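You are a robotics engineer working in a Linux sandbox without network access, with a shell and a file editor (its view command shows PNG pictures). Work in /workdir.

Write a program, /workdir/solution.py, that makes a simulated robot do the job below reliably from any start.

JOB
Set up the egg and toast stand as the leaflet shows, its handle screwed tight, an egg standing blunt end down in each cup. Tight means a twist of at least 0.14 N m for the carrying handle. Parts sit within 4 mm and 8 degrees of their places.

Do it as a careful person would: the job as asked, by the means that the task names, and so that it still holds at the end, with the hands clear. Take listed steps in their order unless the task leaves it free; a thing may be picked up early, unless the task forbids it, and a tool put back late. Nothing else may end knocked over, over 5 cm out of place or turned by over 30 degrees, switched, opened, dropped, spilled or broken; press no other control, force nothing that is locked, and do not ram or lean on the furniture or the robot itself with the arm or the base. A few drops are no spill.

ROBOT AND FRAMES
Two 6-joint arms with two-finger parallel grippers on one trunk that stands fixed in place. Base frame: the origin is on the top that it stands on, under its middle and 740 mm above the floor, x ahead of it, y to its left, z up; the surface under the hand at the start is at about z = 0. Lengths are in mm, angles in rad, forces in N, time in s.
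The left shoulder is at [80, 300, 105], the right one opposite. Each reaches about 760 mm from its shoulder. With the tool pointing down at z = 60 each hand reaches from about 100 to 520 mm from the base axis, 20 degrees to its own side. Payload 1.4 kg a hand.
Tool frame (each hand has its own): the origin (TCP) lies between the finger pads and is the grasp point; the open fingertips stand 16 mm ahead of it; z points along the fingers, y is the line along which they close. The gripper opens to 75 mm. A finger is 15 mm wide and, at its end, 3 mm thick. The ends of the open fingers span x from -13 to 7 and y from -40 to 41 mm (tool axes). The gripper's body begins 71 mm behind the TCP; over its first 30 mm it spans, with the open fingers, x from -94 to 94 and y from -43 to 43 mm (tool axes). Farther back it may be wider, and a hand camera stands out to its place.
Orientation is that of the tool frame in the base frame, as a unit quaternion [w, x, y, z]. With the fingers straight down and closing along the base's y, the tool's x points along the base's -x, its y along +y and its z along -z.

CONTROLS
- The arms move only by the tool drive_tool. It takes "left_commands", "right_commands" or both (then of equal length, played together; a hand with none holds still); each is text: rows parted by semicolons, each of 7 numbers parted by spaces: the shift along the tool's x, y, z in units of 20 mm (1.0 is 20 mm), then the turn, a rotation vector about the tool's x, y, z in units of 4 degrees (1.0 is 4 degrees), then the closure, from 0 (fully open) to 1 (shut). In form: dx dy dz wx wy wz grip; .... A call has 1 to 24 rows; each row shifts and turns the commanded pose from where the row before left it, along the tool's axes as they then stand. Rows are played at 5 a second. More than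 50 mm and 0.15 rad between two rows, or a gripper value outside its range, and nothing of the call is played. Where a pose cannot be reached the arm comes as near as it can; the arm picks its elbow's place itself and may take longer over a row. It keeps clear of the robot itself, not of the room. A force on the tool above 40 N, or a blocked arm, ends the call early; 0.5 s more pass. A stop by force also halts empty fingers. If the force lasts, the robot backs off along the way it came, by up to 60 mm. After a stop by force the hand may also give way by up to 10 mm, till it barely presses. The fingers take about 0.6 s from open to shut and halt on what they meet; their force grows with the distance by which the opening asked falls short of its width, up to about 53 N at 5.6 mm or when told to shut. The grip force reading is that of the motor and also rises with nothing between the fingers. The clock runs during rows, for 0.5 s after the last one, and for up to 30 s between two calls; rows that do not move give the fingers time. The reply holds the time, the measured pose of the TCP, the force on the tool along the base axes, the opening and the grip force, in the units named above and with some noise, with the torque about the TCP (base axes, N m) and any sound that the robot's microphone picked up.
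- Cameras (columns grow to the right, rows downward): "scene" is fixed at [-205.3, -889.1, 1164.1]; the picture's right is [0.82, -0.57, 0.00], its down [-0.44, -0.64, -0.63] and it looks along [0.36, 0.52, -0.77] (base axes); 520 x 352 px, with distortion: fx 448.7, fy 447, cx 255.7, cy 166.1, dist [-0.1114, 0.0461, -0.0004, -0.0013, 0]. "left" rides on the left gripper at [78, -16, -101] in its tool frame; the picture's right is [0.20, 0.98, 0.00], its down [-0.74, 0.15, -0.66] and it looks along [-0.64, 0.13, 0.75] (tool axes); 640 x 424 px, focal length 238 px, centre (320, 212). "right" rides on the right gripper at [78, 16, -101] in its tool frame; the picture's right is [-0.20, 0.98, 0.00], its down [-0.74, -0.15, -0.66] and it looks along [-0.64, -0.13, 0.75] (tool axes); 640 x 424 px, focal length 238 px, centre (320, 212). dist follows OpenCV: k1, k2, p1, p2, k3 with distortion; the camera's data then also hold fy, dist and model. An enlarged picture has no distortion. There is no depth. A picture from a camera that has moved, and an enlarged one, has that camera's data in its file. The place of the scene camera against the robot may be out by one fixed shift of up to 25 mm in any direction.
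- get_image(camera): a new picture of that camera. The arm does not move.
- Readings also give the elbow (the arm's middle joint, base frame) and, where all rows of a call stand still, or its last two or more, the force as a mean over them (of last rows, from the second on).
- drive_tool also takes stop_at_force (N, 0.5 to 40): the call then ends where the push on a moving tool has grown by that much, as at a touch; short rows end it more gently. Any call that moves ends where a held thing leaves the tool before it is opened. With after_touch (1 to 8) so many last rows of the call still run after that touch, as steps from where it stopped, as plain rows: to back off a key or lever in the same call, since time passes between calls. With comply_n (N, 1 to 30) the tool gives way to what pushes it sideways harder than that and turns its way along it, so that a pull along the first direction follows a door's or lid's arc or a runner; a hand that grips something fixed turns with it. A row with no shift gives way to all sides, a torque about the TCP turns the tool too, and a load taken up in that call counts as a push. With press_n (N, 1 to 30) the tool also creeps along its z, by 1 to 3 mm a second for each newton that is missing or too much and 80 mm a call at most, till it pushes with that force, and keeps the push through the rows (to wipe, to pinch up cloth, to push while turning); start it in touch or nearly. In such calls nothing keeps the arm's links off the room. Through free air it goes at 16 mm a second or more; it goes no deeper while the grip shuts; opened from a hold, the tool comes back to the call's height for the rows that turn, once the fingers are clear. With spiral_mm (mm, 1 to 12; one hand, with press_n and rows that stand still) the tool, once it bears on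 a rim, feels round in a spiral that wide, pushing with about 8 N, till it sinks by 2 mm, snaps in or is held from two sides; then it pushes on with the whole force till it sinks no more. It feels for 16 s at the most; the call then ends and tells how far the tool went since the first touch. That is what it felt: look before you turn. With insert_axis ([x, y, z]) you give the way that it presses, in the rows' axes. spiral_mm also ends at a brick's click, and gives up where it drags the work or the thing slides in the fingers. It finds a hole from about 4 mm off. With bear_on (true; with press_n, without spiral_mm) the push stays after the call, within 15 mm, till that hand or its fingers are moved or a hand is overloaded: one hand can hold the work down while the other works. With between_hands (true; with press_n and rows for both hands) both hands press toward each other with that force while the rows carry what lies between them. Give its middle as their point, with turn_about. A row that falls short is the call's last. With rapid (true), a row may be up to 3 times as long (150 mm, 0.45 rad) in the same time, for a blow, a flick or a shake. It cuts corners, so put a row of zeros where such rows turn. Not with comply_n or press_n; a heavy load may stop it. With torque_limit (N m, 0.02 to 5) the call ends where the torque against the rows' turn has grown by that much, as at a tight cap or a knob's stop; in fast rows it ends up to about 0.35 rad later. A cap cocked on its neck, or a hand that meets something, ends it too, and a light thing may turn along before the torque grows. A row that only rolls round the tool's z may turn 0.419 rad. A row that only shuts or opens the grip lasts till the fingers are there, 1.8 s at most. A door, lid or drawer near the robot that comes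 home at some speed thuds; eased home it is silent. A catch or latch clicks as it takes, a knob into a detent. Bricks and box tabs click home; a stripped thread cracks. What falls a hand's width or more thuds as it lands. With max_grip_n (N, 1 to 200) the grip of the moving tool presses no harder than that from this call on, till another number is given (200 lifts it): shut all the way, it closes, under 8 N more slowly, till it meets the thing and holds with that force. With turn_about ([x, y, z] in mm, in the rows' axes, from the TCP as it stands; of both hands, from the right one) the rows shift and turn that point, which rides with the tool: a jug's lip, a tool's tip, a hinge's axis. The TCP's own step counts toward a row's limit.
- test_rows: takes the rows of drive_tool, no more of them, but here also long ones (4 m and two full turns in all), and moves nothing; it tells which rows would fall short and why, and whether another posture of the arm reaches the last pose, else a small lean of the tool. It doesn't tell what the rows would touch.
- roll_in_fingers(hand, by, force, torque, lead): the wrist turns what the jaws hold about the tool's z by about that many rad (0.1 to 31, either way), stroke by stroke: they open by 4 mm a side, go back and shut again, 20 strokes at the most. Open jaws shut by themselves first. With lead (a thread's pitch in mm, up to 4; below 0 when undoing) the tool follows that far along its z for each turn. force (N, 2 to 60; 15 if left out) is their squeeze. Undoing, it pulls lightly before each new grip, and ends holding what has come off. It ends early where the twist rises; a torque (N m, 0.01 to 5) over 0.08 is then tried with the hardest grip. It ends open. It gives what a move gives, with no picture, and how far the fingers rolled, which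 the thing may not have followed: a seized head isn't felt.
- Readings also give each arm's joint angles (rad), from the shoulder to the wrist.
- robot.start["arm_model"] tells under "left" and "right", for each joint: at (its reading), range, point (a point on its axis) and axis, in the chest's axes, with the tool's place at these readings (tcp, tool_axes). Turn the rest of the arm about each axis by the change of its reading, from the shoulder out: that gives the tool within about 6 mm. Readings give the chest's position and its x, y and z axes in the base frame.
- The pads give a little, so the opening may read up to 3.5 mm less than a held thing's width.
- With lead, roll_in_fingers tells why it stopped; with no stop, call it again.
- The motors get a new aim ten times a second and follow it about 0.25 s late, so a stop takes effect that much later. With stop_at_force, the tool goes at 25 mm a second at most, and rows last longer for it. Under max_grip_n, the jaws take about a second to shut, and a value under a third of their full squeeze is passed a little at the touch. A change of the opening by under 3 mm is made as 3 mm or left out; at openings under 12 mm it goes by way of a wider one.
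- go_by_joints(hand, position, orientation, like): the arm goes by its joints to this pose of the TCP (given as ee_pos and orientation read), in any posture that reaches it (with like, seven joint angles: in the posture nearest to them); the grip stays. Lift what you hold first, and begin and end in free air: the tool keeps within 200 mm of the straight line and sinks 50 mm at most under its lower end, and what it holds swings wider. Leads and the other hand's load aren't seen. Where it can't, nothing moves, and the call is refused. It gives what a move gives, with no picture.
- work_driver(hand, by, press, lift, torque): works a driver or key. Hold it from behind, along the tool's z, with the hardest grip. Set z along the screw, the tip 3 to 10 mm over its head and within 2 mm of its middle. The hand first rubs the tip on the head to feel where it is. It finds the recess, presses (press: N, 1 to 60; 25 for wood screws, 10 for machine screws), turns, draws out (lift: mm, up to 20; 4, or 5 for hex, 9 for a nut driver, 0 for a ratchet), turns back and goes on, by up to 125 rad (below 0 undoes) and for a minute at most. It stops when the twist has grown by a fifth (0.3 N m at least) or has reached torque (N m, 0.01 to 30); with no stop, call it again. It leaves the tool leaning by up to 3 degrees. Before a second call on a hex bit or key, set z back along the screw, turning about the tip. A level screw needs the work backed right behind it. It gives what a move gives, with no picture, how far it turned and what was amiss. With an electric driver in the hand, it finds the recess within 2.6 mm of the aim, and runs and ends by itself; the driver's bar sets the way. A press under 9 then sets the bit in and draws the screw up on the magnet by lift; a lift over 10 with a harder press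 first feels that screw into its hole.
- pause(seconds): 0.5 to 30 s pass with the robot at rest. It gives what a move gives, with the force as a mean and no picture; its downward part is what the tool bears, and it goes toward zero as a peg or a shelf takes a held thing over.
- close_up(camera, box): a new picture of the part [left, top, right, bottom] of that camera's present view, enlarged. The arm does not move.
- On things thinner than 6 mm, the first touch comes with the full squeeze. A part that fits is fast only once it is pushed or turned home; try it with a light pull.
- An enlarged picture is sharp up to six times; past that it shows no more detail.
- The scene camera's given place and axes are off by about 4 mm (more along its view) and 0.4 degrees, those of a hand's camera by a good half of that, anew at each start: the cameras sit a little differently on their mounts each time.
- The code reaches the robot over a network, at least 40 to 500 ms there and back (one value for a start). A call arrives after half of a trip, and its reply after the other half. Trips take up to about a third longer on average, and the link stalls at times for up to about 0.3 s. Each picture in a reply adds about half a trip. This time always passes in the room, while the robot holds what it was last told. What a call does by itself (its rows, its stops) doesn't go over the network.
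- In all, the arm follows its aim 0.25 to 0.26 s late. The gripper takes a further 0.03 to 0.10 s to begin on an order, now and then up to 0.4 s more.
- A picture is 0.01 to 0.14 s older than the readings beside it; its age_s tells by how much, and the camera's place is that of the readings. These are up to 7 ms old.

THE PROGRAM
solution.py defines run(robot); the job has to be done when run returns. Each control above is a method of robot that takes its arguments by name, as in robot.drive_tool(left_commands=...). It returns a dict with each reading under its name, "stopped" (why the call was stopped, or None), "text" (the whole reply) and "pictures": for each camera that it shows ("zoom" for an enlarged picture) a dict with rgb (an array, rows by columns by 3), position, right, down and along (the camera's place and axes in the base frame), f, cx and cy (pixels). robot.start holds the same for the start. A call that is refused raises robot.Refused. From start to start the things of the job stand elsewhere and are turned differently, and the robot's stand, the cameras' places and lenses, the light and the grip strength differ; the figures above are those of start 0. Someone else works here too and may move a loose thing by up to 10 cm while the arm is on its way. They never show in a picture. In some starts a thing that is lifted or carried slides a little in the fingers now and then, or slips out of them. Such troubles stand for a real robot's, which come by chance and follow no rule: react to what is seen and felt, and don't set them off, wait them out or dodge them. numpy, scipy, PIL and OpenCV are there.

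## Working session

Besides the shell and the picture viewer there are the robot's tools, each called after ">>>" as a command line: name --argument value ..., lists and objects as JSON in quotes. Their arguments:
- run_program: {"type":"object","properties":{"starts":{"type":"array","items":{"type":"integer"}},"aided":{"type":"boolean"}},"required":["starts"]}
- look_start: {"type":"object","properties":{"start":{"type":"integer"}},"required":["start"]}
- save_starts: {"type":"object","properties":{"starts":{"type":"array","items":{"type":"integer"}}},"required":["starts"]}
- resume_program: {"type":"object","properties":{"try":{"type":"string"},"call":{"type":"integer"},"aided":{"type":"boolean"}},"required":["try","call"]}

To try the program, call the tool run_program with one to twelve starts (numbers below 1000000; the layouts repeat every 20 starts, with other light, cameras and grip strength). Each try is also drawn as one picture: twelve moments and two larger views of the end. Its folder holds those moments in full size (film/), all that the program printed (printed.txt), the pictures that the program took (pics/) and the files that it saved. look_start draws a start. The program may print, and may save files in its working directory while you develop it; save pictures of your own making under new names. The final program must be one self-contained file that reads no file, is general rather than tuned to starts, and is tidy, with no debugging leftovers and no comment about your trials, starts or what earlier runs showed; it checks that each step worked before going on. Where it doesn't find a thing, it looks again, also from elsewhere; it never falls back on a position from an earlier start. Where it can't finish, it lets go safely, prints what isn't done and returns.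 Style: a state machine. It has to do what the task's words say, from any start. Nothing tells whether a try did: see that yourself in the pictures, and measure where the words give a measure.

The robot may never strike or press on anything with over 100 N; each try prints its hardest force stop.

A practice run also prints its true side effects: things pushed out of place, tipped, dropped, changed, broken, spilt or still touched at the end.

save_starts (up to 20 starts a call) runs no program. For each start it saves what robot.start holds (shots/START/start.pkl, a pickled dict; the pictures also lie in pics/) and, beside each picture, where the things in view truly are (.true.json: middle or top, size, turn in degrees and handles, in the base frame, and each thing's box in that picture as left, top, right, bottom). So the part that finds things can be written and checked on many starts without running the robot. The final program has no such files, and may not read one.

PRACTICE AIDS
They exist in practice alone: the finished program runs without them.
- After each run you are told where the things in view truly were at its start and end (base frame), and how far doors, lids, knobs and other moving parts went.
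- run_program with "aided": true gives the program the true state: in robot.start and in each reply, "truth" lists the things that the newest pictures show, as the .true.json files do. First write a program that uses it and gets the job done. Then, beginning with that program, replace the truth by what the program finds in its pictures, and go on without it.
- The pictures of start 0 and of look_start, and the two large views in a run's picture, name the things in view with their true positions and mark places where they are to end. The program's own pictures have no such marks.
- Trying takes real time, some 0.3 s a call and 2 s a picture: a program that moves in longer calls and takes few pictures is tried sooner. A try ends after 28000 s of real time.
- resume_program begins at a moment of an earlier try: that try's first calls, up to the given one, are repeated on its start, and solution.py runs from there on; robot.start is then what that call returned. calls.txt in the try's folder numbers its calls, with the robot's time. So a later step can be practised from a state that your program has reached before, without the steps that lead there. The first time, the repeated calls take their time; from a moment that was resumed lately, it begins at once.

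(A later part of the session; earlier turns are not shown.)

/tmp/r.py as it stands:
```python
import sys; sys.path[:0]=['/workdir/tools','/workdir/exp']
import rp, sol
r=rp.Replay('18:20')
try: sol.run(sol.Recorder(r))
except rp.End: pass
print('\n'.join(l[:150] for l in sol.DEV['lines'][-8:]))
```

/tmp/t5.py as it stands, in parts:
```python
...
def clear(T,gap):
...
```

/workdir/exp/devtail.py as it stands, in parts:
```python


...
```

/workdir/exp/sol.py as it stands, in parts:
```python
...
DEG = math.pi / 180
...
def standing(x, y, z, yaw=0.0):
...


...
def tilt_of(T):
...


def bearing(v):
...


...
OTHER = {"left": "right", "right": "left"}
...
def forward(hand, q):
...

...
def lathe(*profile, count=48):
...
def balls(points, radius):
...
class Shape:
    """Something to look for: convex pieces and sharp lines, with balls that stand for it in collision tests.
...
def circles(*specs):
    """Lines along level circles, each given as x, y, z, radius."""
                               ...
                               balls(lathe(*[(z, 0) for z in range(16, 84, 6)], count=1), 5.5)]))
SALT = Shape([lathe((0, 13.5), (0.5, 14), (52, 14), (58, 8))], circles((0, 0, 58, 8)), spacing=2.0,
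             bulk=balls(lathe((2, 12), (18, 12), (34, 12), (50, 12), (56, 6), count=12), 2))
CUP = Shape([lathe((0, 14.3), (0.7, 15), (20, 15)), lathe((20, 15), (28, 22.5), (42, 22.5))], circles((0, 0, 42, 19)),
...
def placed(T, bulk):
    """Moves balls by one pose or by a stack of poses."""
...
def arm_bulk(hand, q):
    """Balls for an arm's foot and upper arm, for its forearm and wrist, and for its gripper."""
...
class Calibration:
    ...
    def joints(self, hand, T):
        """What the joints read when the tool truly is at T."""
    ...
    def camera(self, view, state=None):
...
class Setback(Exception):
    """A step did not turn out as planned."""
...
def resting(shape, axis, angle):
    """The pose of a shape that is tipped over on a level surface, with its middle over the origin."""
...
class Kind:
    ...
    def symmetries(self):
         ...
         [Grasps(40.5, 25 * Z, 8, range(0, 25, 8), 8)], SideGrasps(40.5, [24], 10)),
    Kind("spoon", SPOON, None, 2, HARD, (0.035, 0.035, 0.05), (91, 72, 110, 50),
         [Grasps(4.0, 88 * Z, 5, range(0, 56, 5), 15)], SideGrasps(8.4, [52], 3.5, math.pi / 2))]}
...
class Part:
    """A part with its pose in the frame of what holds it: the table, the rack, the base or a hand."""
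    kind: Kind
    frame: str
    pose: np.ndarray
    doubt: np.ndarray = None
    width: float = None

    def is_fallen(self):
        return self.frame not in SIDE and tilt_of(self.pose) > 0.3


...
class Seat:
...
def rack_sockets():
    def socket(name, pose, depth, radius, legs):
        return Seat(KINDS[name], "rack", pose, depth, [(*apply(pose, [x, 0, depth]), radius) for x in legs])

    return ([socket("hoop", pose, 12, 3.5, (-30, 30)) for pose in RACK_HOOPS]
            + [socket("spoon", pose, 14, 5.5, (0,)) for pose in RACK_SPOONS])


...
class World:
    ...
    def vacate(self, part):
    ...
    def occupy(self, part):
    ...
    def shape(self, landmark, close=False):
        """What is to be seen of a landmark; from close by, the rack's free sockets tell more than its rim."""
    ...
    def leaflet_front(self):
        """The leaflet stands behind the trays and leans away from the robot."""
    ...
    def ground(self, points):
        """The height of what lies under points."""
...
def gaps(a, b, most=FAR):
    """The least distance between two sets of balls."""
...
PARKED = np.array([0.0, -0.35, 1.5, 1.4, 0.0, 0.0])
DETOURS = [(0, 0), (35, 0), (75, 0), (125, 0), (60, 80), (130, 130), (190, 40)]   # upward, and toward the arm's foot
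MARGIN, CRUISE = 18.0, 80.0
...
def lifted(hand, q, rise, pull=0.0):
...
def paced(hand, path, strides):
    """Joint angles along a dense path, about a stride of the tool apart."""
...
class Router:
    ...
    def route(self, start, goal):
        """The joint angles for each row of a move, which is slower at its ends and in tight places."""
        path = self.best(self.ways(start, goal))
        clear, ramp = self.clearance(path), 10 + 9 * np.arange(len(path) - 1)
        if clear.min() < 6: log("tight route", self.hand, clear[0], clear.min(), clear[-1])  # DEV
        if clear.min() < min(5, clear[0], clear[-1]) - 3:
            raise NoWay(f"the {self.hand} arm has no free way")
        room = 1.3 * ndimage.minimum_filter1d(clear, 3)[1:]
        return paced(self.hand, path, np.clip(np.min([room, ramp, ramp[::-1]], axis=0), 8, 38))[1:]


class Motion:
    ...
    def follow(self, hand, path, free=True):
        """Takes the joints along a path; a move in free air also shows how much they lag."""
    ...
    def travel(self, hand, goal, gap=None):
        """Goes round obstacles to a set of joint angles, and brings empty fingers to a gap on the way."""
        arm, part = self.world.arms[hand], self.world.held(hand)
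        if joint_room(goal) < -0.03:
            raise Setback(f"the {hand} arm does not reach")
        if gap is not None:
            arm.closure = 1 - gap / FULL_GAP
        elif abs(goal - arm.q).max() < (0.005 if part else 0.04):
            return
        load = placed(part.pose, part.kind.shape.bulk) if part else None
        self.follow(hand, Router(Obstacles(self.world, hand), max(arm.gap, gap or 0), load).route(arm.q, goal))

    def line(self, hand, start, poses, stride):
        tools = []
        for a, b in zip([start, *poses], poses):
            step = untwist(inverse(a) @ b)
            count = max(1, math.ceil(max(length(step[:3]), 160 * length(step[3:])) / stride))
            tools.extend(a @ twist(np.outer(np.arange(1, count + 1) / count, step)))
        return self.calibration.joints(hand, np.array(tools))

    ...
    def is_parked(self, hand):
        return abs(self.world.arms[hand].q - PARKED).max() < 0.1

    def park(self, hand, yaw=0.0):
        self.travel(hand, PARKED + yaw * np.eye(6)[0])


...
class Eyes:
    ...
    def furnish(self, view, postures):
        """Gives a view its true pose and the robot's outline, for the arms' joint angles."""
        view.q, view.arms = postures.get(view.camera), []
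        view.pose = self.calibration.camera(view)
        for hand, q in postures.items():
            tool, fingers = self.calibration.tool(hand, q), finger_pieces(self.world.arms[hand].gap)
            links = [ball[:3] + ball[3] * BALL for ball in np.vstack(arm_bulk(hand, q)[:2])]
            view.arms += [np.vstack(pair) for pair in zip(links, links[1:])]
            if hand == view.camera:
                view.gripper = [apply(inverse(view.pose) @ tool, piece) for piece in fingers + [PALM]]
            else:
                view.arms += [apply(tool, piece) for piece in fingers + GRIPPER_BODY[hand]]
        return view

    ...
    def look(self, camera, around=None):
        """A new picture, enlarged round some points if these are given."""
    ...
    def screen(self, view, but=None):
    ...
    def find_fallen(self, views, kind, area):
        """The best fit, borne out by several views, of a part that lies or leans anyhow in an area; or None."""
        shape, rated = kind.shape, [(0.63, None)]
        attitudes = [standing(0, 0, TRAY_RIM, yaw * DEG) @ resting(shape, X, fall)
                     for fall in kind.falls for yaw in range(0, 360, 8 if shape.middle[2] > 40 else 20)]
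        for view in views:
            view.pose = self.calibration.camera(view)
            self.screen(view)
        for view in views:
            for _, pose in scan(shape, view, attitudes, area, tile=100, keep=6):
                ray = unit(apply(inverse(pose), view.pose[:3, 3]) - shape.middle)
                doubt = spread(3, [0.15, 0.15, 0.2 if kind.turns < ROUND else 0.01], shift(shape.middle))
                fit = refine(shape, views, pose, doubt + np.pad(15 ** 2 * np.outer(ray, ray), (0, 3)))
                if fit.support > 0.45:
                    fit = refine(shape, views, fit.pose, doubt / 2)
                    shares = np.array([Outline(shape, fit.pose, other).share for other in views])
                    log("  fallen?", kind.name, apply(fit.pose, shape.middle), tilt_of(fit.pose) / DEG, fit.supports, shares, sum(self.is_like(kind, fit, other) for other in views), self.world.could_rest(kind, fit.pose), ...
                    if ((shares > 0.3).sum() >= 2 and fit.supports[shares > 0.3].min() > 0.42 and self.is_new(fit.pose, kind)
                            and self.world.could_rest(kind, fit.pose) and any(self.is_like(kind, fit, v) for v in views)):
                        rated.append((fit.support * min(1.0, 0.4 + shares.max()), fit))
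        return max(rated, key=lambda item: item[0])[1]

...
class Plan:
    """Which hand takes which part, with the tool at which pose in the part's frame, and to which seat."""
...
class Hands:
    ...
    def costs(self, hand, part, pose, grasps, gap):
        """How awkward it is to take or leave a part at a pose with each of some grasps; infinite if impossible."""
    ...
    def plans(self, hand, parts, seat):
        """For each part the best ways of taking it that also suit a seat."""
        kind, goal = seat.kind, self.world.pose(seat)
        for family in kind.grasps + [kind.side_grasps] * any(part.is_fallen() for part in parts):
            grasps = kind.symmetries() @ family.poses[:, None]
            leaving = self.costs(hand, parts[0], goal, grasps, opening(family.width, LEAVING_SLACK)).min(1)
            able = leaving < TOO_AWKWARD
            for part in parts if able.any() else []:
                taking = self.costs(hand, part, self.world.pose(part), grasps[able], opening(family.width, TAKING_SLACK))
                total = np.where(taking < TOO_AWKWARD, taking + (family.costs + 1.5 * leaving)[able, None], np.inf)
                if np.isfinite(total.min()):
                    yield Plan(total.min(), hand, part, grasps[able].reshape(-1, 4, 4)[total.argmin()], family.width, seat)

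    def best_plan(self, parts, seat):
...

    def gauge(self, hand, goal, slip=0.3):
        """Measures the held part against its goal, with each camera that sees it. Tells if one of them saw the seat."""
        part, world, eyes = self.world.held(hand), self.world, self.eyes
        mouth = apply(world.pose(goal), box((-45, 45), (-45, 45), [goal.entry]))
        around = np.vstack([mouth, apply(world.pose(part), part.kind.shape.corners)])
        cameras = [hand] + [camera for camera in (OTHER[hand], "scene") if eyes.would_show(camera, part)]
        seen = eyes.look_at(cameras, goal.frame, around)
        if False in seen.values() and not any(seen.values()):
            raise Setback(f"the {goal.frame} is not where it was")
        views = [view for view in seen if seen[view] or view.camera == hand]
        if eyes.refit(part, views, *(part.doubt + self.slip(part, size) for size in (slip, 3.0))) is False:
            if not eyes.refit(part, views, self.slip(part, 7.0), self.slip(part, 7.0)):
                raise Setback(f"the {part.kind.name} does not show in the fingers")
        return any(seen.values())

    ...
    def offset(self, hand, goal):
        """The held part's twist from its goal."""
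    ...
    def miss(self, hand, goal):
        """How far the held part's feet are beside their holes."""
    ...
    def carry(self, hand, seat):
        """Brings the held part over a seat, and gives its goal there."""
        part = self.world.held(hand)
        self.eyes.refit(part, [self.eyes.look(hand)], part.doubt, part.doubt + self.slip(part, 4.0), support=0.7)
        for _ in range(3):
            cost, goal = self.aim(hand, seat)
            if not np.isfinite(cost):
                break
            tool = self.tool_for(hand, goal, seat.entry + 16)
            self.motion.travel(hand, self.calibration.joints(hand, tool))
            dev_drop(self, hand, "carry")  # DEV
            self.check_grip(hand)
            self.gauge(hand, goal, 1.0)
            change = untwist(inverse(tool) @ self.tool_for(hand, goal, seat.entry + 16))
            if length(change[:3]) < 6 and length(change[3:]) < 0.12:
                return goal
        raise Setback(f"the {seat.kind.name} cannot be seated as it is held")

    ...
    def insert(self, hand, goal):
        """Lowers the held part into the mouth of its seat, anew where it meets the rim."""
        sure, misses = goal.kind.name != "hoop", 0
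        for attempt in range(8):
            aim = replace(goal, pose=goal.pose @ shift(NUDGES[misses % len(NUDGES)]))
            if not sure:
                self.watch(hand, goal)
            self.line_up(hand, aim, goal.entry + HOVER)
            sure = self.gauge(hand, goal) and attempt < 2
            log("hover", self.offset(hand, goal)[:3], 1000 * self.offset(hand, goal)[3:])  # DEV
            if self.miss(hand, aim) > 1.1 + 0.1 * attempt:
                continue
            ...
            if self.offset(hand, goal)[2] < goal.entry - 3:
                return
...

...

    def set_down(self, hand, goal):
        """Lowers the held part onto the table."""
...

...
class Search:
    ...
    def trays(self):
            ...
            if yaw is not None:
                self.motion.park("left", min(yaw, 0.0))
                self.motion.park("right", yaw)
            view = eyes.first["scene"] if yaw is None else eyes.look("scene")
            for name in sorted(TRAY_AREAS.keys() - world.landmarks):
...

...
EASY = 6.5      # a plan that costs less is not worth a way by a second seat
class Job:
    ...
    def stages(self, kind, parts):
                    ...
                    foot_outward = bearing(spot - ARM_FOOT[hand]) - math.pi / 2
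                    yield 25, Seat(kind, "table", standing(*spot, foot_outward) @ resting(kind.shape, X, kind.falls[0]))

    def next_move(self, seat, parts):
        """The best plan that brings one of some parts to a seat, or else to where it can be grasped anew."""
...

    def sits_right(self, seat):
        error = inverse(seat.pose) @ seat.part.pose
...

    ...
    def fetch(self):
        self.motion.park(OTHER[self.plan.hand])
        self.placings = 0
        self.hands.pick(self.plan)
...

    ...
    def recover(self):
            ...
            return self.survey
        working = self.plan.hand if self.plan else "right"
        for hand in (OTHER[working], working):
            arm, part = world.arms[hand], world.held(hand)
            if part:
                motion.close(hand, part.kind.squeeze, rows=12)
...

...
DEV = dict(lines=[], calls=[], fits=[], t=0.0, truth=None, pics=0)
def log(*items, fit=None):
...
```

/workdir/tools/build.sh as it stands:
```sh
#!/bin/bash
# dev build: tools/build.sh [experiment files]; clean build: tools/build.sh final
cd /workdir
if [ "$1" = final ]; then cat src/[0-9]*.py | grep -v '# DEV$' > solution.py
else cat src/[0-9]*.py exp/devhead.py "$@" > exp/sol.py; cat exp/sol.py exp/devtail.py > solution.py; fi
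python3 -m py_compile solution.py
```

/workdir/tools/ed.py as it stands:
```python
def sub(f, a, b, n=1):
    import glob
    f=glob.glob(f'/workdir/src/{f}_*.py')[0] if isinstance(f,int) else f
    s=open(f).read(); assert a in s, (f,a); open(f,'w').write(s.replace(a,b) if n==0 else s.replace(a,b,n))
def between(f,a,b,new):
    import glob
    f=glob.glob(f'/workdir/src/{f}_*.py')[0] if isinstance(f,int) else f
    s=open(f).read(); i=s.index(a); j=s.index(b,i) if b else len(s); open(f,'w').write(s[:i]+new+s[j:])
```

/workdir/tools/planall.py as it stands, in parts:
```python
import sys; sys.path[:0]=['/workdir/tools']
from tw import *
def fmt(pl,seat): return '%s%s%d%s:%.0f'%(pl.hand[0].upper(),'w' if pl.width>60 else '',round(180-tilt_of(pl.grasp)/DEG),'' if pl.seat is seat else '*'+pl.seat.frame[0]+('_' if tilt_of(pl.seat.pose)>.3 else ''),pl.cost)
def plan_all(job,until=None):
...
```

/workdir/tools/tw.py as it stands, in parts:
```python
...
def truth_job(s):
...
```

```bash
cd /workdir && awk '$1>=682 && $1<=691 || $1>=750' runs/020_start26/log.txt | grep "sight base" | cut -c1-110; python3 tools/fits.py 20:26 3 500 $(awk '$1>=752' runs/020_start26/log.txt | grep "sight base" | head -3 | sed 's/.*#//;s/$/f/')
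```

```text
682 1047s sight base scene [-0.01 -0.01 0.01] [0.01 -0.02 0.01] 0.94 36 #395
684 1064s sight base left [0.68 -0.28 0.95] [2.30 -1.27 -0.26] 0.98 42 #397
687 1072s sight base right [-1.91 -2.26 -0.73] [-1.9 0.7 4.0] 0.95 59 #399
689 1077s sight base right [0.95 0.79 -0.16] [-5.9 -2.2 -6.2] 0.96 45 #400
691 1083s sight base scene [-0.00 -0.05 0.05] [-0.06 -0.11 -0.07] 0.86 44 #402
750 1200s sight base scene [0.03 -0.04 0.07] [-0.10 -0.18 -0.01] 0.73 44 #480
753 1210s sight base left [0.48 -0.31 0.45] [1.37 -0.58 0.08] 0.98 42 #482
756 1217s sight base right [-1.42 -0.95 -0.32] [-0.6 1.4 3.4] 0.97 58 #484
758 1222s sight base right [0.65 0.32 -0.50] [-5.9 -2.3 -4.0] 0.96 46 #485
760 1228s sight base scene [-0.01 -0.04 0.04] [-0.04 -0.11 -0.08] 0.80 41 #487
```

View /workdir/v/a.png

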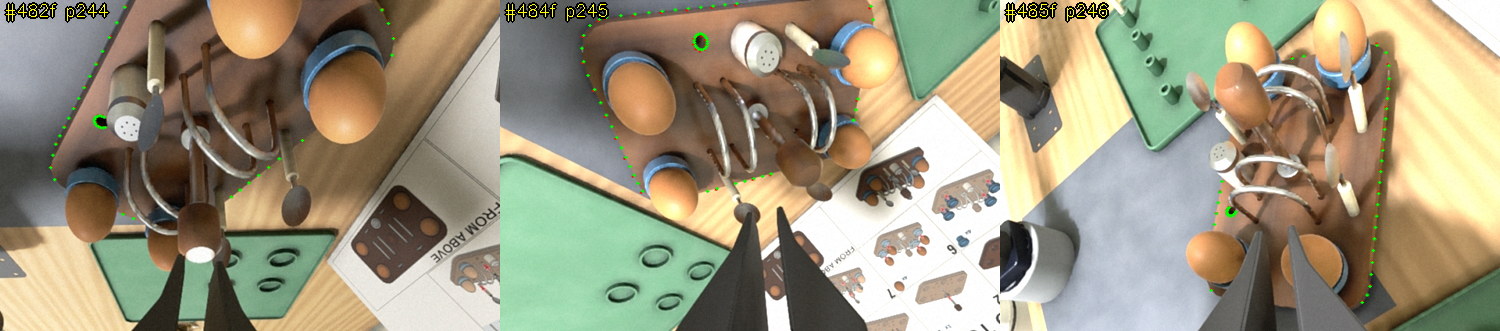

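```bash
cd /workdir && python3 - <<'E'
import sys; sys.path.insert(0,'/workdir/tools')
from ed import *
sub(2,'''SALT = Shape([lathe((0, 13.5), (0.5, 14), (52, 14), (58, 8))], circles((0, 0, 58, 8)), spacing=2.0,
             bulk=balls(lathe((2, 12), (18, 12), (34, 12), (50, 12), (56, 6), count=12), 2))''','''SALT = Shape([lathe((53, 14), (58, 9)), lathe((47, 14), (53, 14)), lathe((0, 13.5), (0.5, 14), (47, 14))],
             circles((0, 0, 58, 9)), bulk=balls(lathe((2, 12), (18, 12), (34, 12), (51, 12), (56, 7), count=12), 2))''')
sub(5,'socket("hoop", pose, 12, 3.5,','socket("hoop", pose, 14, 3.2,'); sub(5,'socket("spoon", pose, 14, 5.5,','socket("spoon", pose, 18, 5.1,')
sub(5,"(0.035, 0.035, 0.05)","(0.035, 0.035, 0.025)")
sub(5,'''    width: float = None

''','''    width: float = None
    fumbled_by: tuple = ()

''')
sub(8,"yield Plan(total.min(), hand, part, grasps[able].reshape(-1, 4, 4)[total.argmin()], family.width, seat)",
 "grasp = grasps[able].reshape(-1, 4, 4)[total.argmin()]\n                    yield Plan(total.min() + 2 * part.fumbled_by.count(hand), hand, part, grasp, family.width, seat)")
sub(9,'''        working = self.plan.hand if self.plan else "right"
''','''        working = self.plan.hand if self.plan else "right"
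        if self.plan:
            self.plan.part.fumbled_by += (working,)
''')
sub(7,'''        for view in views:
            view.pose = self.calibration.camera(view)
            self.screen(view)
        for view in views:
            for _, pose in scan''','''        for view in views:
            self.screen(view)
        for view in views:
            for _, pose in scan''')
sub(7,'''            view.pose = self.calibration.camera(view)
            self.screen(view, but=part)''','''            if view.q is None or abs(view.q - self.world.arms[view.camera].q).max() < 0.005:
                view.pose = self.calibration.camera(view)
            self.screen(view, but=part)''')
between(8,'''        self.gauge(hand, goal, 1.0)
        log("rests"''','''    def set_down''','''        for look in (self.gauge, self.watch):
            look(hand, goal)
            log("rests", self.offset(hand, goal)[:3], 1000 * self.offset(hand, goal)[3:])  # DEV
            if self.offset(hand, goal)[2] < (2 * rest + goal.entry) / 3 + 0.5 and self.miss(hand, goal) < 4:
                return
        raise Setback(f"the {goal.kind.name} does not go home")

''')
sub(8,"def gauge(self, hand, goal, slip=0.3):","def gauge(self, hand, goal, slip=1.0):")
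sub(8,"sure = self.gauge(hand, goal) and","sure = self.gauge(hand, goal, slip=0.3) and")
sub(8,"self.gauge(hand, goal, 1.0)","self.gauge(hand, goal)",0)
sub(6,"DETOURS =","DRAWN_BACK = np.array([0.0, -0.8, 1.3, 1.45, 0.0, 0.0])\nDETOURS =")
sub(6,'''        load = placed(part.pose, part.kind.shape.bulk) if part else None
''','''        self.make_way(hand, goal)
        load = placed(part.pose, part.kind.shape.bulk) if part else None
''')
sub(6,'''    def line(self, hand''','''    def make_way(self, hand, goal):
        """Draws the other arm farther back if it is parked too near an arm's way."""
        other = self.world.arms[OTHER[hand]]
        way = np.linspace(lifted(hand, self.world.arms[hand].q, 50), lifted(hand, goal, 50), 8)
        swept = np.concatenate(arm_bulk(hand, np.vstack([way, goal])), -2).reshape(-1, 4)
        if abs(other.q - PARKED).max() < 0.1 and gaps(swept, np.vstack(arm_bulk(other.hand, other.q))) < MARGIN:
            self.follow(other.hand, paced(other.hand, np.linspace(other.q, DRAWN_BACK, 16), 25)[1:])

    def line(self, hand''')
sub(6,"        return abs(self.world.arms[hand].q - PARKED).max() < 0.1","        return min(abs(self.world.arms[hand].q - q).max() for q in (PARKED, DRAWN_BACK)) < 0.1")
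sub(9,'''        self.motion.park(OTHER[self.plan.hand])
        self.placings = 0''','''        if not self.motion.is_parked(OTHER[self.plan.hand]):
            self.motion.park(OTHER[self.plan.hand])
        self.placings = 0''')
E
tools/build.sh; cat > /tmp/s.py <<'E'
import sys; sys.path[:0]=['/workdir/tools']
from tw import *
import planall
print(forward('left',DRAWN_BACK)[:3,3])
for s in map(int,sys.argv[1:]):
    job=truth_job(s); w=job.world; worst={}
    def until(seat):
        pl=job.plan
        if not pl: return False
        g=pl.seat.kind.symmetries()@pl.grasp; c=job.hands.costs(pl.hand,pl.part,w.pose(pl.seat),g,pl.width+8)
        qs=[w.calibration.joints(pl.hand,T) for T in (w.pose(pl.part)@pl.grasp,w.pose(pl.seat)@g[c.argmin()])]
        if not np.isfinite(qs).all(): return False
        Q=np.vstack([np.linspace(lifted(pl.hand,qs[0],h),lifted(pl.hand,qs[1],h),8) for h in (0,60,120)])
        sw=np.concatenate(arm_bulk(pl.hand,Q),-2).reshape(-1,4)
        for n,P in (('P',PARKED),('D',DRAWN_BACK)): worst[pl.hand[0]+n]=min(worst.get(pl.hand[0]+n,99),round(gaps(sw,np.vstack(arm_bulk(OTHER[pl.hand],P)),99)))
    planall.plan_all(job,until); print(s,worst,end=' ',flush=True)
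E
export OMP_NUM_THREADS=1 OPENBLAS_NUM_THREADS=1; python3 /tmp/s.py 0 2 4 5 6 8 10 > /tmp/a.txt & python3 /tmp/s.py 14 15 16 17 18 19 7 > /tmp/b.txt; wait; cat /tmp/a.txt /tmp/b.txt
```

```text
[162.36 300.   402.88]
0 {'rP': -20, 'rD': 57, 'lP': 66, 'lD': 99} 2 {'rP': -6, 'rD': 19, 'lP': -11, 'lD': 58} 4 {'rP': -16, 'rD': 63, 'lP': 29, 'lD': 99} 5 {'rP': 22, 'rD': 89, 'lP': 16, 'lD': 99} 6 {'rP': -7, 'rD': 70, 'lP': 18, 'lD': 99} 8 {'rP': -15, 'rD': 65, 'lP': 99, 'lD': 99} 10 {'rP': -9, 'rD': 66, 'lP': -18, 'lD': 56} [162.36 300.   402.88]
14 {'rP': 6, 'rD': 37, 'lP': 5, 'lD': 99} 15 {'rP': -15, 'rD': 65, 'lP': -1, 'lD': 75} 16 {'rP': -10, 'rD': 48, 'lP': 17, 'lD': 79} 17 {'rP': 9, 'rD': 75, 'lP': 33, 'lD': 99} 18 {'rP': -23, 'rD': 51, 'lP': 11, 'lD': 78} 19 {'rP': -13, 'rD': 34, 'lP': 58, 'lD': 99} 7 {'rP': 14, 'rD': 81} 
```

```bash
cd /workdir && python3 - <<'E'
import sys; sys.path.insert(0,'/workdir/tools')
from ed import *
sub(9,'''        if not self.motion.is_parked(OTHER[self.plan.hand]):
            self.motion.park(OTHER[self.plan.hand])
''','''        self.motion.park(OTHER[self.plan.hand])
''')
between(6,"    def make_way","    def line(self",'''    def parking(self, hand, others):
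        """Where an arm can wait while the other one takes up some joint angles."""
        swept = np.concatenate(arm_bulk(OTHER[hand], others), -2).reshape(-1, 4)
        return PARKED if gaps(swept, np.vstack(arm_bulk(hand, PARKED))) > MARGIN else DRAWN_BACK

    def make_way(self, hand, goal):
        """Draws the other arm farther back if it is parked too near an arm's way."""
        other = self.world.arms[OTHER[hand]]
        way = np.linspace(lifted(hand, self.world.arms[hand].q, 50), lifted(hand, goal, 50), 8)
        if abs(other.q - PARKED).max() < 0.1 and self.parking(other.hand, np.vstack([way, goal])) is DRAWN_BACK:
            self.follow(other.hand, paced(other.hand, np.linspace(other.q, DRAWN_BACK, 16), 25)[1:])

''')
between(6,"    def park(self",None,'''    def park(self, hand):
        if not self.is_parked(hand):
            self.travel(hand, self.parking(hand, self.world.arms[OTHER[hand]].q))


''')
sub(6,"        if clear.min() < min(5, clear[0], clear[-1]) - 3:","        if clear.min() < min(5, clear[0], max(clear[-1], -3)) - 3:")
sub(9,'''                self.motion.park("left", min(yaw, 0.0))
                self.motion.park("right", yaw)
''','''                self.motion.travel("left", np.r_[min(yaw, 0.0), PARKED[1:]])
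                self.motion.travel("right", np.r_[yaw, PARKED[1:]])
''')
E
tools/build.sh; python3 tools/lint.py; cat > tools/planfallen.py <<'E'
import sys; sys.path[:0]=['/workdir/tools']
from tw import *
import planall
rng=np.random.default_rng(int(sys.argv[1]))
for name in sys.argv[2:]:
    res=[]
    for s in rng.choice([0,1,2,5,6,7,8,9,10,11,12,13,15,16,17,18,19],4,replace=False):
        job=truth_job(s); w=job.world; planall.plan_all(job,lambda seat:seat.kind.name==name); seat=job.wanted; p=job.plan.part; k=p.kind; a,b=w.pose(p)[:3,3],w.pose(seat)[:3,3]
        for n in range(3):
            w.vacate(p); w.parts.remove(p)
            while True:
                xy=a+(b-a)*rng.uniform(-.1,1.1)+rng.normal(size=3)*60; T=standing(*xy[:2],float(w.ground(xy)),rng.uniform(0,7))@resting(k.shape,X,k.falls[0]); B=placed(T,k.shape.bulk)
                if np.ptp(w.ground(B[:,:3]))==0 and gaps(B,w.bulk())>0 and B[:,0].max()<w.leaflet_front(): break
            p.frame,p.pose='table',T; w.parts.append(p); o=[]; t=time.time()
            for step in range(4):
                pl=job.next_move(seat,[p])
                if not pl: o.append('XX(%d: %.0f %.0f %.0f gap %.0f)'%(s,*xy[:2],bearing(T[:3,2])/DEG,gaps(B,w.bulk([p])))); break
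                o.append(planall.fmt(pl,seat)); w.vacate(p); p.frame,p.pose=pl.seat.frame,pl.seat.pose
                if pl.seat is seat: break
                w.occupy(p)
            res.append('>'.join(o))
    print(name,' '.join(res),'%.0fs'%(time.time()-t),flush=True)
E
export OMP_NUM_THREADS=1 OPENBLAS_NUM_THREADS=1; python3 tools/planfallen.py 0 handle hoop "salt pot" > /tmp/a.txt 2>&1 & python3 tools/planfallen.py 1 cup egg spoon > /tmp/b.txt 2>&1; wait; cat /tmp/a.txt /tmp/b.txt | head -c 3000
```

```text
unused: ['force']
unused local contact {'tilt'}
attr? outline mean 225
2222 lines; longest 133
handle L54:7 R62:5 R30:3 R34:3 R38:4 L105*t_:9>R38:3 R38:4 R46:4 R34:3 R90*t_:4>R38:3 R90*t_:4>L62:8 R62:4 0s
hoop Lw90*t_:8>Lw42*t_:5>Lw42*t_:5>Lw42*t_:5 Rw42*t_:6>Rw42*t_:5>Rw42*t_:5>Rw42*t_:5 Rw90*t_:5>Lw42*t_:5>Lw42*t_:5>Lw42*t_:5 Rw46*r:10>R8*b:3>R8:5 Rw120*t_:7>Rw90*t_:6>Rw75*t_:5>Rw75*t_:5 Rw90*t_:10>Rw75*t_:5>Rw75*t_:5>Rw75*t_:5 Rw90*t_:6>Rw46*t_:5>Rw46*t_:5>Rw46*t_:5 Rw90*t_:6>Lw42*b:6>R8:5 Lw90*t_:6>Lw42*b:6>R8:5 Rw90*t_:7>Lw38*b:10>R8:5 Rw90*t_:6>Rw42*b:4>R8:5 XX(18: 300 -67 156 gap 40) 1s
salt pot R50:7 R105*t_:5>L42:8 R54:12 R50:7 XX(17: 337 -465 -81 gap 11) R42:9 R46*t:7>R0:3 XX(8: 473 -522 17 gap 9) R42*t:5>R0:3 R105*t_:6>L46*t:7>R0:3 XX(11: 288 -569 -150 gap 1) XX(11: 348 -255 -147 gap 0) 1s
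cup R46*b:5>R0:3 L42:5 XX(15: 342 -183 94 gap 0) R105*t_:5>L42:8 R75*t_:7>L30:4 R42:4 XX(19: 318 -163 56 gap 2) R105*t_:5>L30:4 R75*t_:3>L30:4 R32*b:7>R0:3 R90*t_:4>L30*b:4>R0:3 R75*t_:3>R30:6 2s
egg R90*t_:5>R42:9 R50:10 R135*t_:8>L54:13 R62*b:12>R8:9 R42:10 R42:10 XX(19: 396 -296 -64 gap 2) R105*t_:6>L42:10 R105*t_:11>L42:10 XX(7: 459 -202 -173 gap 3) R135*t_:7>L42*b:11>R8:9 R120*t_:4>L42*b:11>R8:9 2s
spoon XX(8: 249 22 127 gap 5) XX(8: 440 -147 156 gap 26) R105*t_:6>L42*r:5>R10:2 R42*b:7>R10:2 R105*t_:6>L54*r:7>R10:2 R75*t_:5>R42*b:5>R10:2 R105*t_:6>L54*r:10>R5:2 R42*b:5>R10:2 R42*b:5>R10:2 L105*t_:6>L42*r:5>R5:3 R90*t_:5>L42*r:5>R5:3 R90*t_:5>R42*r:5>R5:3 1s
```

```bash
cd /workdir && python3 - <<'E'
import sys; sys.path.insert(0,'/workdir/tools')
from ed import *
between(9,"    def next_move","    def sits_right",'''    def cheapest_way(self, seat, parts, stages, stops, bound=np.inf):
        """The cost and the first move of the best way to a seat with at most so many stops on stages."""
        direct = self.hands.best_plan(parts, seat)
        best = (direct.cost, direct) if direct and direct.cost < bound else (bound, None)
        for extra, stage in stages if stops else []:
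            if extra + EASY < best[0] and (first := self.hands.best_plan(parts, stage)):
                later = [item for item in stages if item[1] is not stage and tilt_of(item[1].pose) < 0.3]
                staged, spent = Part(seat.kind, stage.frame, stage.pose), extra + first.cost
                cost, onward = self.cheapest_way(seat, [staged], later, stops - 1, best[0] - spent)
                best = (spent + cost, first) if onward else best
        return best

    def next_move(self, seat, parts):
        """The best plan that brings one of some parts to a seat, or else to where it can be grasped anew; or None."""
        stages = [item for item in self.stages(seat.kind, parts) if item[1] is not seat]
        return next(filter(None, (self.cheapest_way(seat, parts, stages, stops)[1] for stops in (1, 2, 3))), None)

''')
sub(9,"yield 25, Seat","yield 15, Seat")
E
tools/build.sh;export OMP_NUM_THREADS=1 OPENBLAS_NUM_THREADS=1; (time python3 tools/planfallen.py 0 handle hoop ) > /tmp/a.txt 2>&1 & (time python3 tools/planfallen.py 2 hoop hoop) > /tmp/b.txt 2>&1; wait; cat /tmp/a.txt /tmp/b.txt | grep -v "^handle\|^user\|^sys\|^$" | head -c 3000
```

```text
hoop XX(7: 377 71 39 gap 2) XX(7: 410 13 -108 gap 6) XX(7: 156 -220 86 gap 40) Rw46*r:10>R8*b:3>R8:5 XX(1: 380 -79 -1 gap 3) XX(1: 297 -326 -171 gap 3) Rw90*t_:9>Lw42*b:6>R8:5 Rw90*t_:6>Lw42*b:6>R8:5 Lw90*t_:6>Lw42*b:6>R8:5 Rw90*t_:7>Lw38*b:10>R8:5 Rw90*t_:6>Rw42*b:4>R8:5 XX(18: 300 -67 156 gap 40) 2s
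real	1m12.234s
hoop XX(7: 423 6 110 gap 3) XX(7: 472 59 73 gap 6) XX(7: 464 -28 -82 gap 18) Rw50*b:5>R8:5 XX(13: 475 -125 57 gap 40) XX(13: 355 -257 -55 gap 11) Rw46*r:7>R8*b:3>R8:5 XX(1: 260 -294 -59 gap 9) Rw38*r:12>R8*b:3>R8:5 Rw50*b:10>R48:7 Rw38:11 Rw46:11 1s
hoop XX(0: 438 -96 -18 gap 40) Lw105*t_:7>Lw42*b:6>R8:5 Rw105*t_:11>Lw42*b:6>R8:5 Lw105*t_:7>Rw42:6 XX(17: 449 54 92 gap 5) Rw42:8 XX(1: 277 -71 75 gap 18) XX(1: 312 -258 158 gap 7) XX(1: 314 79 -70 gap 2) XX(5: 409 -169 13 gap 2) Rw46:11 XX(5: 399 208 80 gap 1) 2s
real	1m16.756s
```

```bash
cd /workdir; python3 tools/planall.py 0 8 | cut -c1-200; python3 /tmp/r.py | tail -1
```

```text
0  R20:2 | Rw36*b:5 R8:5 Rw48:5 L52:11 Rw48:7 | R10:6 | R8:2 | R8:8 | R5:3 R15:2 R25:3 R35:4 worst 2.8s 7s
8  R20:2 | Rw36*b:5 R8:5 Rw48:5 L12*r:3 R32:7 Rw52:7 | R0:5 | R24:3 | R8:8 | R10:2 R15:3 R25:3 R35:4 worst 2.5s 7s
23 49s == place
```

>>> run_program --starts '[42,46,27,29]'

```text
start 42: the program ran to its end; ended at 410 s after 237 calls; force stops 0; side effects: none; picture: runs/021_start42/film.png
truly, at the start (base frame, mm): cruet base middle [298.0, -197.0, 17.0], turned -164.0 degrees; toast hoop middle [361.0, 213.0, 47.0], turned -92.0 degrees; egg cup middle [193.0, -391.0, 25.0], turned -87.0 degrees; boiled egg middle [383.0, -384.0, 31.0], turned -87.0 degrees; egg spoon middle [188.0, 214.0, 57.0], turned -92.0 degrees; toast hoop middle [359.0, 168.0, 47.0], turned -92.0 degrees; boiled egg middle [305.0, -388.0, 31.0], turned -87.0 degrees; egg spoon middle [186.0, 154.0, 57.0], turned -92.0 degrees; toast hoop middle [358.0, 123.0, 47.0], turned -92.0 degrees; egg cup middle [211.0, -588.0, 25.0], turned 104.0 degrees; boiled egg middle [388.0, -464.0, 31.0], turned -87.0 degrees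; egg spoon middle [184.0, 94.0, 57.0], turned -92.0 degrees; toast hoop middle [356.0, 78.0, 47.0], turned -92.0 degrees; boiled egg middle [310.0, -468.0, 31.0], turned -87.0 degrees; egg spoon middle [181.0, 34.0, 57.0], turned -92.0 degrees; salt pot middle [360.0, -578.0, 33.0], turned -78.0 degrees
truly, at the end (base frame, mm): cruet base middle [298.0, -197.0, 17.0], turned -164.0 degrees; toast hoop middle [178.0, -60.0, 3.0], turned -169.0 degrees; egg cup middle [193.0, -391.0, 25.0], turned -87.0 degrees; boiled egg middle [383.0, -384.0, 31.0], turned -87.0 degrees; egg spoon middle [188.0, 214.0, 57.0], turned -92.0 degrees; toast hoop middle [360.0, 168.0, 47.0], turned -92.0 degrees; egg cup middle [198.0, -474.0, 25.0], turned -87.0 degrees; boiled egg middle [305.0, -388.0, 31.0], turned -87.0 degrees; egg spoon middle [186.0, 154.0, 57.0], turned -92.0 degrees; toast hoop middle [271.0, -205.0, 51.0], turned -164.0 degrees; egg cup middle [211.0, -588.0, 25.0], turned 104.0 degrees; boiled egg middle [388.0, -464.0, 31.0], turned -87.0 degrees; egg spoon middle [184.0, 94.0, 57.0], turned -92.0 degrees; toast hoop middle [322.0, -191.0, 51.0], turned 16.0 degrees; egg cup middle [276.0, -549.0, 25.0], turned 5.0 degrees; boiled egg middle [310.0, -468.0, 31.0], turned -87.0 degrees
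Setback: the left arm does not reach
Setback: the right arm has no free way
Setback: the right arm has no free way
Setback: the right arm has no free way
Setback: the right arm has no free way
Setback: the right arm has no free way
Setback: the right arm has no free way
Setback: the right arm has no free way
Setback: the right arm has no free way
Setback: the right arm has no free way
Setback: the right arm has no free way
Setback: the right arm has no free way
Setback: the right arm has no free way
Setback: the right arm has no free way
Setback: the right arm has no free way
Setback: the right arm has no free way
Setback: the right arm has no free way
Setback: the right arm has no free way
Setback: the right arm has no free way
Setback: the right arm has no free way
Setback: the right arm has no free way
Setback: the right arm has no free way
Setback: the right arm has no free way
Setback: the right arm has no free way
Setback: the right arm has no free way
Setback: the right arm has no free way
Setback: the right arm has no free way
Setback: the right arm has no free way
Setback: the right arm has no free way
Setback: the right arm has no free way
Setback: the right arm has no free way
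Not done: hoop, hoop, salt pot, cup, cup, cup, cup, egg, egg, egg, egg, spoon, spoon, spoon, spoon.

start 46: the program ran to its end; ended at 408 s after 263 calls; force stops 0; side effects: none; picture: runs/021_start46/film.png
truly, at the start (base frame, mm): cruet base middle [341.0, -132.0, 17.0], turned -128.0 degrees; toast hoop middle [443.0, 260.0, 47.0], turned -90.0 degrees; egg cup middle [273.0, -347.0, 25.0], turned -90.0 degrees; boiled egg middle [443.0, -314.0, 31.0], turned -174.0 degrees; egg spoon middle [270.0, 255.0, 57.0], turned -90.0 degrees; toast hoop middle [443.0, 215.0, 47.0], turned -90.0 degrees; egg cup middle [273.0, -430.0, 25.0], turned -90.0 degrees; boiled egg middle [385.0, -350.0, 31.0], turned -90.0 degrees; egg spoon middle [270.0, 195.0, 57.0], turned -90.0 degrees; toast hoop middle [443.0, 170.0, 47.0], turned -90.0 degrees; egg cup middle [246.0, -496.0, 25.0], turned 102.0 degrees; boiled egg middle [463.0, -430.0, 31.0], turned -90.0 degrees; egg spoon middle [270.0, 135.0, 57.0], turned -90.0 degrees; toast hoop middle [443.0, 125.0, 47.0], turned -90.0 degrees; egg cup middle [357.0, -517.0, 25.0], turned -90.0 degrees; boiled egg middle [385.0, -430.0, 31.0], turned -90.0 degrees
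truly, at the end (base frame, mm): cruet base middle [341.0, -132.0, 17.0], turned -128.0 degrees; toast hoop middle [355.0, -115.0, 51.0], turned -128.0 degrees; egg cup middle [273.0, -347.0, 25.0], turned -90.0 degrees; boiled egg middle [443.0, -314.0, 31.0], turned -174.0 degrees; egg spoon middle [270.0, 255.0, 57.0], turned -90.0 degrees; toast hoop middle [371.0, -94.0, 51.0], turned -128.0 degrees; egg cup middle [273.0, -430.0, 25.0], turned -90.0 degrees; boiled egg middle [385.0, -350.0, 31.0], turned -90.0 degrees; egg spoon middle [270.0, 195.0, 57.0], turned -90.0 degrees; toast hoop middle [311.0, -169.0, 51.0], turned -128.0 degrees; egg cup middle [246.0, -496.0, 25.0], turned 102.0 degrees; boiled egg middle [463.0, -430.0, 31.0], turned -90.0 degrees; egg spoon middle [270.0, 135.0, 57.0], turned -90.0 degrees; toast hoop middle [324.0, -154.0, 51.0], turned -128.0 degrees; egg cup middle [357.0, -517.0, 25.0], turned -90.0 degrees; boiled egg middle [385.0, -430.0, 31.0], turned -90.0 degrees
Setback: the right arm has no free way
Setback: the left arm has no free way
Setback: the left arm has no free way
Setback: the left arm has no free way
Setback: the left arm has no free way
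Setback: the left arm has no free way
Setback: the left arm has no free way
Setback: the left arm has no free way
Setback: the left arm has no free way
Setback: the left arm has no free way
Setback: the left arm has no free way
Setback: the left arm has no free way
Setback: the left arm has no free way
Setback: the left arm has no free way
Setback: the left arm has no free way
Setback: the left arm has no free way
Setback: the left arm has no free way
Setback: the left arm has no free way
Setback: the left arm has no free way
Setback: the left arm has no free way
Setback: the left arm has no free way
Setback: the left arm has no free way
Setback: the left arm has no free way
Setback: the left arm has no free way
Setback: the left arm has no free way
Setback: the left arm has no free way
Setback: the left arm has no free way
Setback: the left arm has no free way
Setback: the left arm has no free way
Setback: the left arm has no free way
Setback: the left arm has no free way
Not done: salt pot, cup, cup, cup, cup, egg, egg, egg, egg, spoon, spoon, spoon, spoon.

start 27: the program ran to its end; ended at 1223 s after 754 calls; force stops 0; side effects: none; picture: runs/021_start27/film.png
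truly, at the start (base frame, mm): cruet base middle [350.0, -270.0, 17.0], turned -6.0 degrees; toast hoop middle [435.0, 159.0, 47.0], turned -91.0 degrees; egg cup middle [263.0, -441.0, 25.0], turned -88.0 degrees; boiled egg middle [453.0, -437.0, 31.0], turned -88.0 degrees; egg spoon middle [262.0, 156.0, 57.0], turned -91.0 degrees; toast hoop middle [434.0, 114.0, 47.0], turned -91.0 degrees; egg cup middle [267.0, -547.0, 25.0], turned -141.0 degrees; boiled egg middle [375.0, -440.0, 31.0], turned -88.0 degrees; egg spoon middle [261.0, 96.0, 57.0], turned -91.0 degrees; toast hoop middle [434.0, 69.0, 47.0], turned -91.0 degrees; egg cup middle [236.0, -647.0, 25.0], turned 142.0 degrees; boiled egg middle [456.0, -517.0, 31.0], turned -88.0 degrees; egg spoon middle [260.0, 36.0, 57.0], turned -91.0 degrees; toast hoop middle [433.0, 24.0, 47.0], turned -91.0 degrees; egg cup middle [353.0, -608.0, 25.0], turned -88.0 degrees; boiled egg middle [378.0, -520.0, 31.0], turned -88.0 degrees
truly, at the end (base frame, mm): cruet base middle [350.0, -270.0, 17.0], turned -6.0 degrees; toast hoop middle [303.0, -265.0, 51.0], turned 175.0 degrees; egg cup middle [447.0, -239.0, 29.0], turned -4.0 degrees; boiled egg middle [261.0, -221.0, 63.0], turned 40.0 degrees; egg spoon middle [307.0, -325.0, 61.0], turned 172.0 degrees; toast hoop middle [398.0, -275.0, 51.0], turned -6.0 degrees; egg cup middle [438.0, -319.0, 29.0], turned -88.0 degrees; boiled egg middle [254.0, -300.0, 63.0], turned 84.0 degrees; egg spoon middle [319.0, -208.0, 61.0], turned 175.0 degrees; toast hoop middle [326.0, -268.0, 51.0], turned 174.0 degrees; egg cup middle [261.0, -222.0, 29.0], turned -85.0 degrees; boiled egg middle [438.0, -319.0, 64.0], turned -48.0 degrees; egg spoon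 middle [382.0, -332.0, 61.0], turned 176.0 degrees; toast hoop middle [375.0, -273.0, 51.0], turned -6.0 degrees; egg cup middle [254.0, -300.0, 29.0], turned 10.0 degrees; boiled egg middle [447.0, -239.0, 63.0], turned -19.0 degrees
Setback: the right arm was stopped: stopped in row 7 (right hand): the held thing left the tool; the commanded pose is now the measured one
Setback: the right arm was stopped: stopped in row 5 (right hand): the held thing left the tool; the commanded pose is now the measured one
The stand is set up.

start 29: the program ran to its end; ended at 994 s after 681 calls; force stops 0; side effects: none; picture: runs/021_start29/film.png
truly, at the start (base frame, mm): cruet base middle [279.0, -283.0, 17.0], turned -92.0 degrees; toast hoop middle [301.0, 108.0, 47.0], turned -87.0 degrees; egg cup middle [173.0, -497.0, 25.0], turned -90.0 degrees; boiled egg middle [362.0, -464.0, 31.0], turned 107.0 degrees; egg spoon middle [128.0, 93.0, 57.0], turned -87.0 degrees; toast hoop middle [304.0, 63.0, 47.0], turned -87.0 degrees; egg cup middle [173.0, -580.0, 25.0], turned -90.0 degrees; boiled egg middle [285.0, -500.0, 31.0], turned -90.0 degrees; egg spoon middle [132.0, 33.0, 57.0], turned -87.0 degrees; toast hoop middle [306.0, 18.0, 47.0], turned -87.0 degrees; egg cup middle [-43.0, -547.0, 21.0], turned 128.0 degrees; boiled egg middle [363.0, -580.0, 31.0], turned -90.0 degrees; egg spoon middle [136.0, -27.0, 57.0], turned -87.0 degrees; egg cup middle [284.0, -673.0, 25.0], turned -154.0 degrees; boiled egg middle [285.0, -580.0, 31.0], turned -90.0 degrees; egg spoon middle [139.0, -87.0, 57.0], turned -87.0 degrees
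truly, at the end (base frame, mm): cruet base middle [279.0, -283.0, 17.0], turned -92.0 degrees; toast hoop middle [278.0, -308.0, 51.0], turned 88.0 degrees; egg cup middle [321.0, -191.0, 29.0], turned 13.0 degrees; boiled egg middle [241.0, -189.0, 64.0], turned 163.0 degrees; egg spoon middle [219.0, -319.0, 61.0], turned -92.0 degrees; toast hoop middle [277.0, -334.0, 51.0], turned -92.0 degrees; egg cup middle [241.0, -189.0, 29.0], turned 43.0 degrees; boiled egg middle [317.0, -377.0, 63.0], turned -79.0 degrees; egg spoon middle [221.0, -244.0, 61.0], turned -92.0 degrees; toast hoop middle [279.0, -235.0, 51.0], turned -92.0 degrees; egg cup middle [316.0, -376.0, 29.0], turned -160.0 degrees; boiled egg middle [236.0, -374.0, 63.0], turned -106.0 degrees; egg spoon middle [337.0, -322.0, 61.0], turned 88.0 degrees; toast hoop middle [279.0, -258.0, 51.0], turned -91.0 degrees; egg cup middle [236.0, -374.0, 29.0], turned 116.0 degrees; boiled egg middle [321.0, -191.0, 63.0], turned 13.0 degrees
The stand is set up.
```

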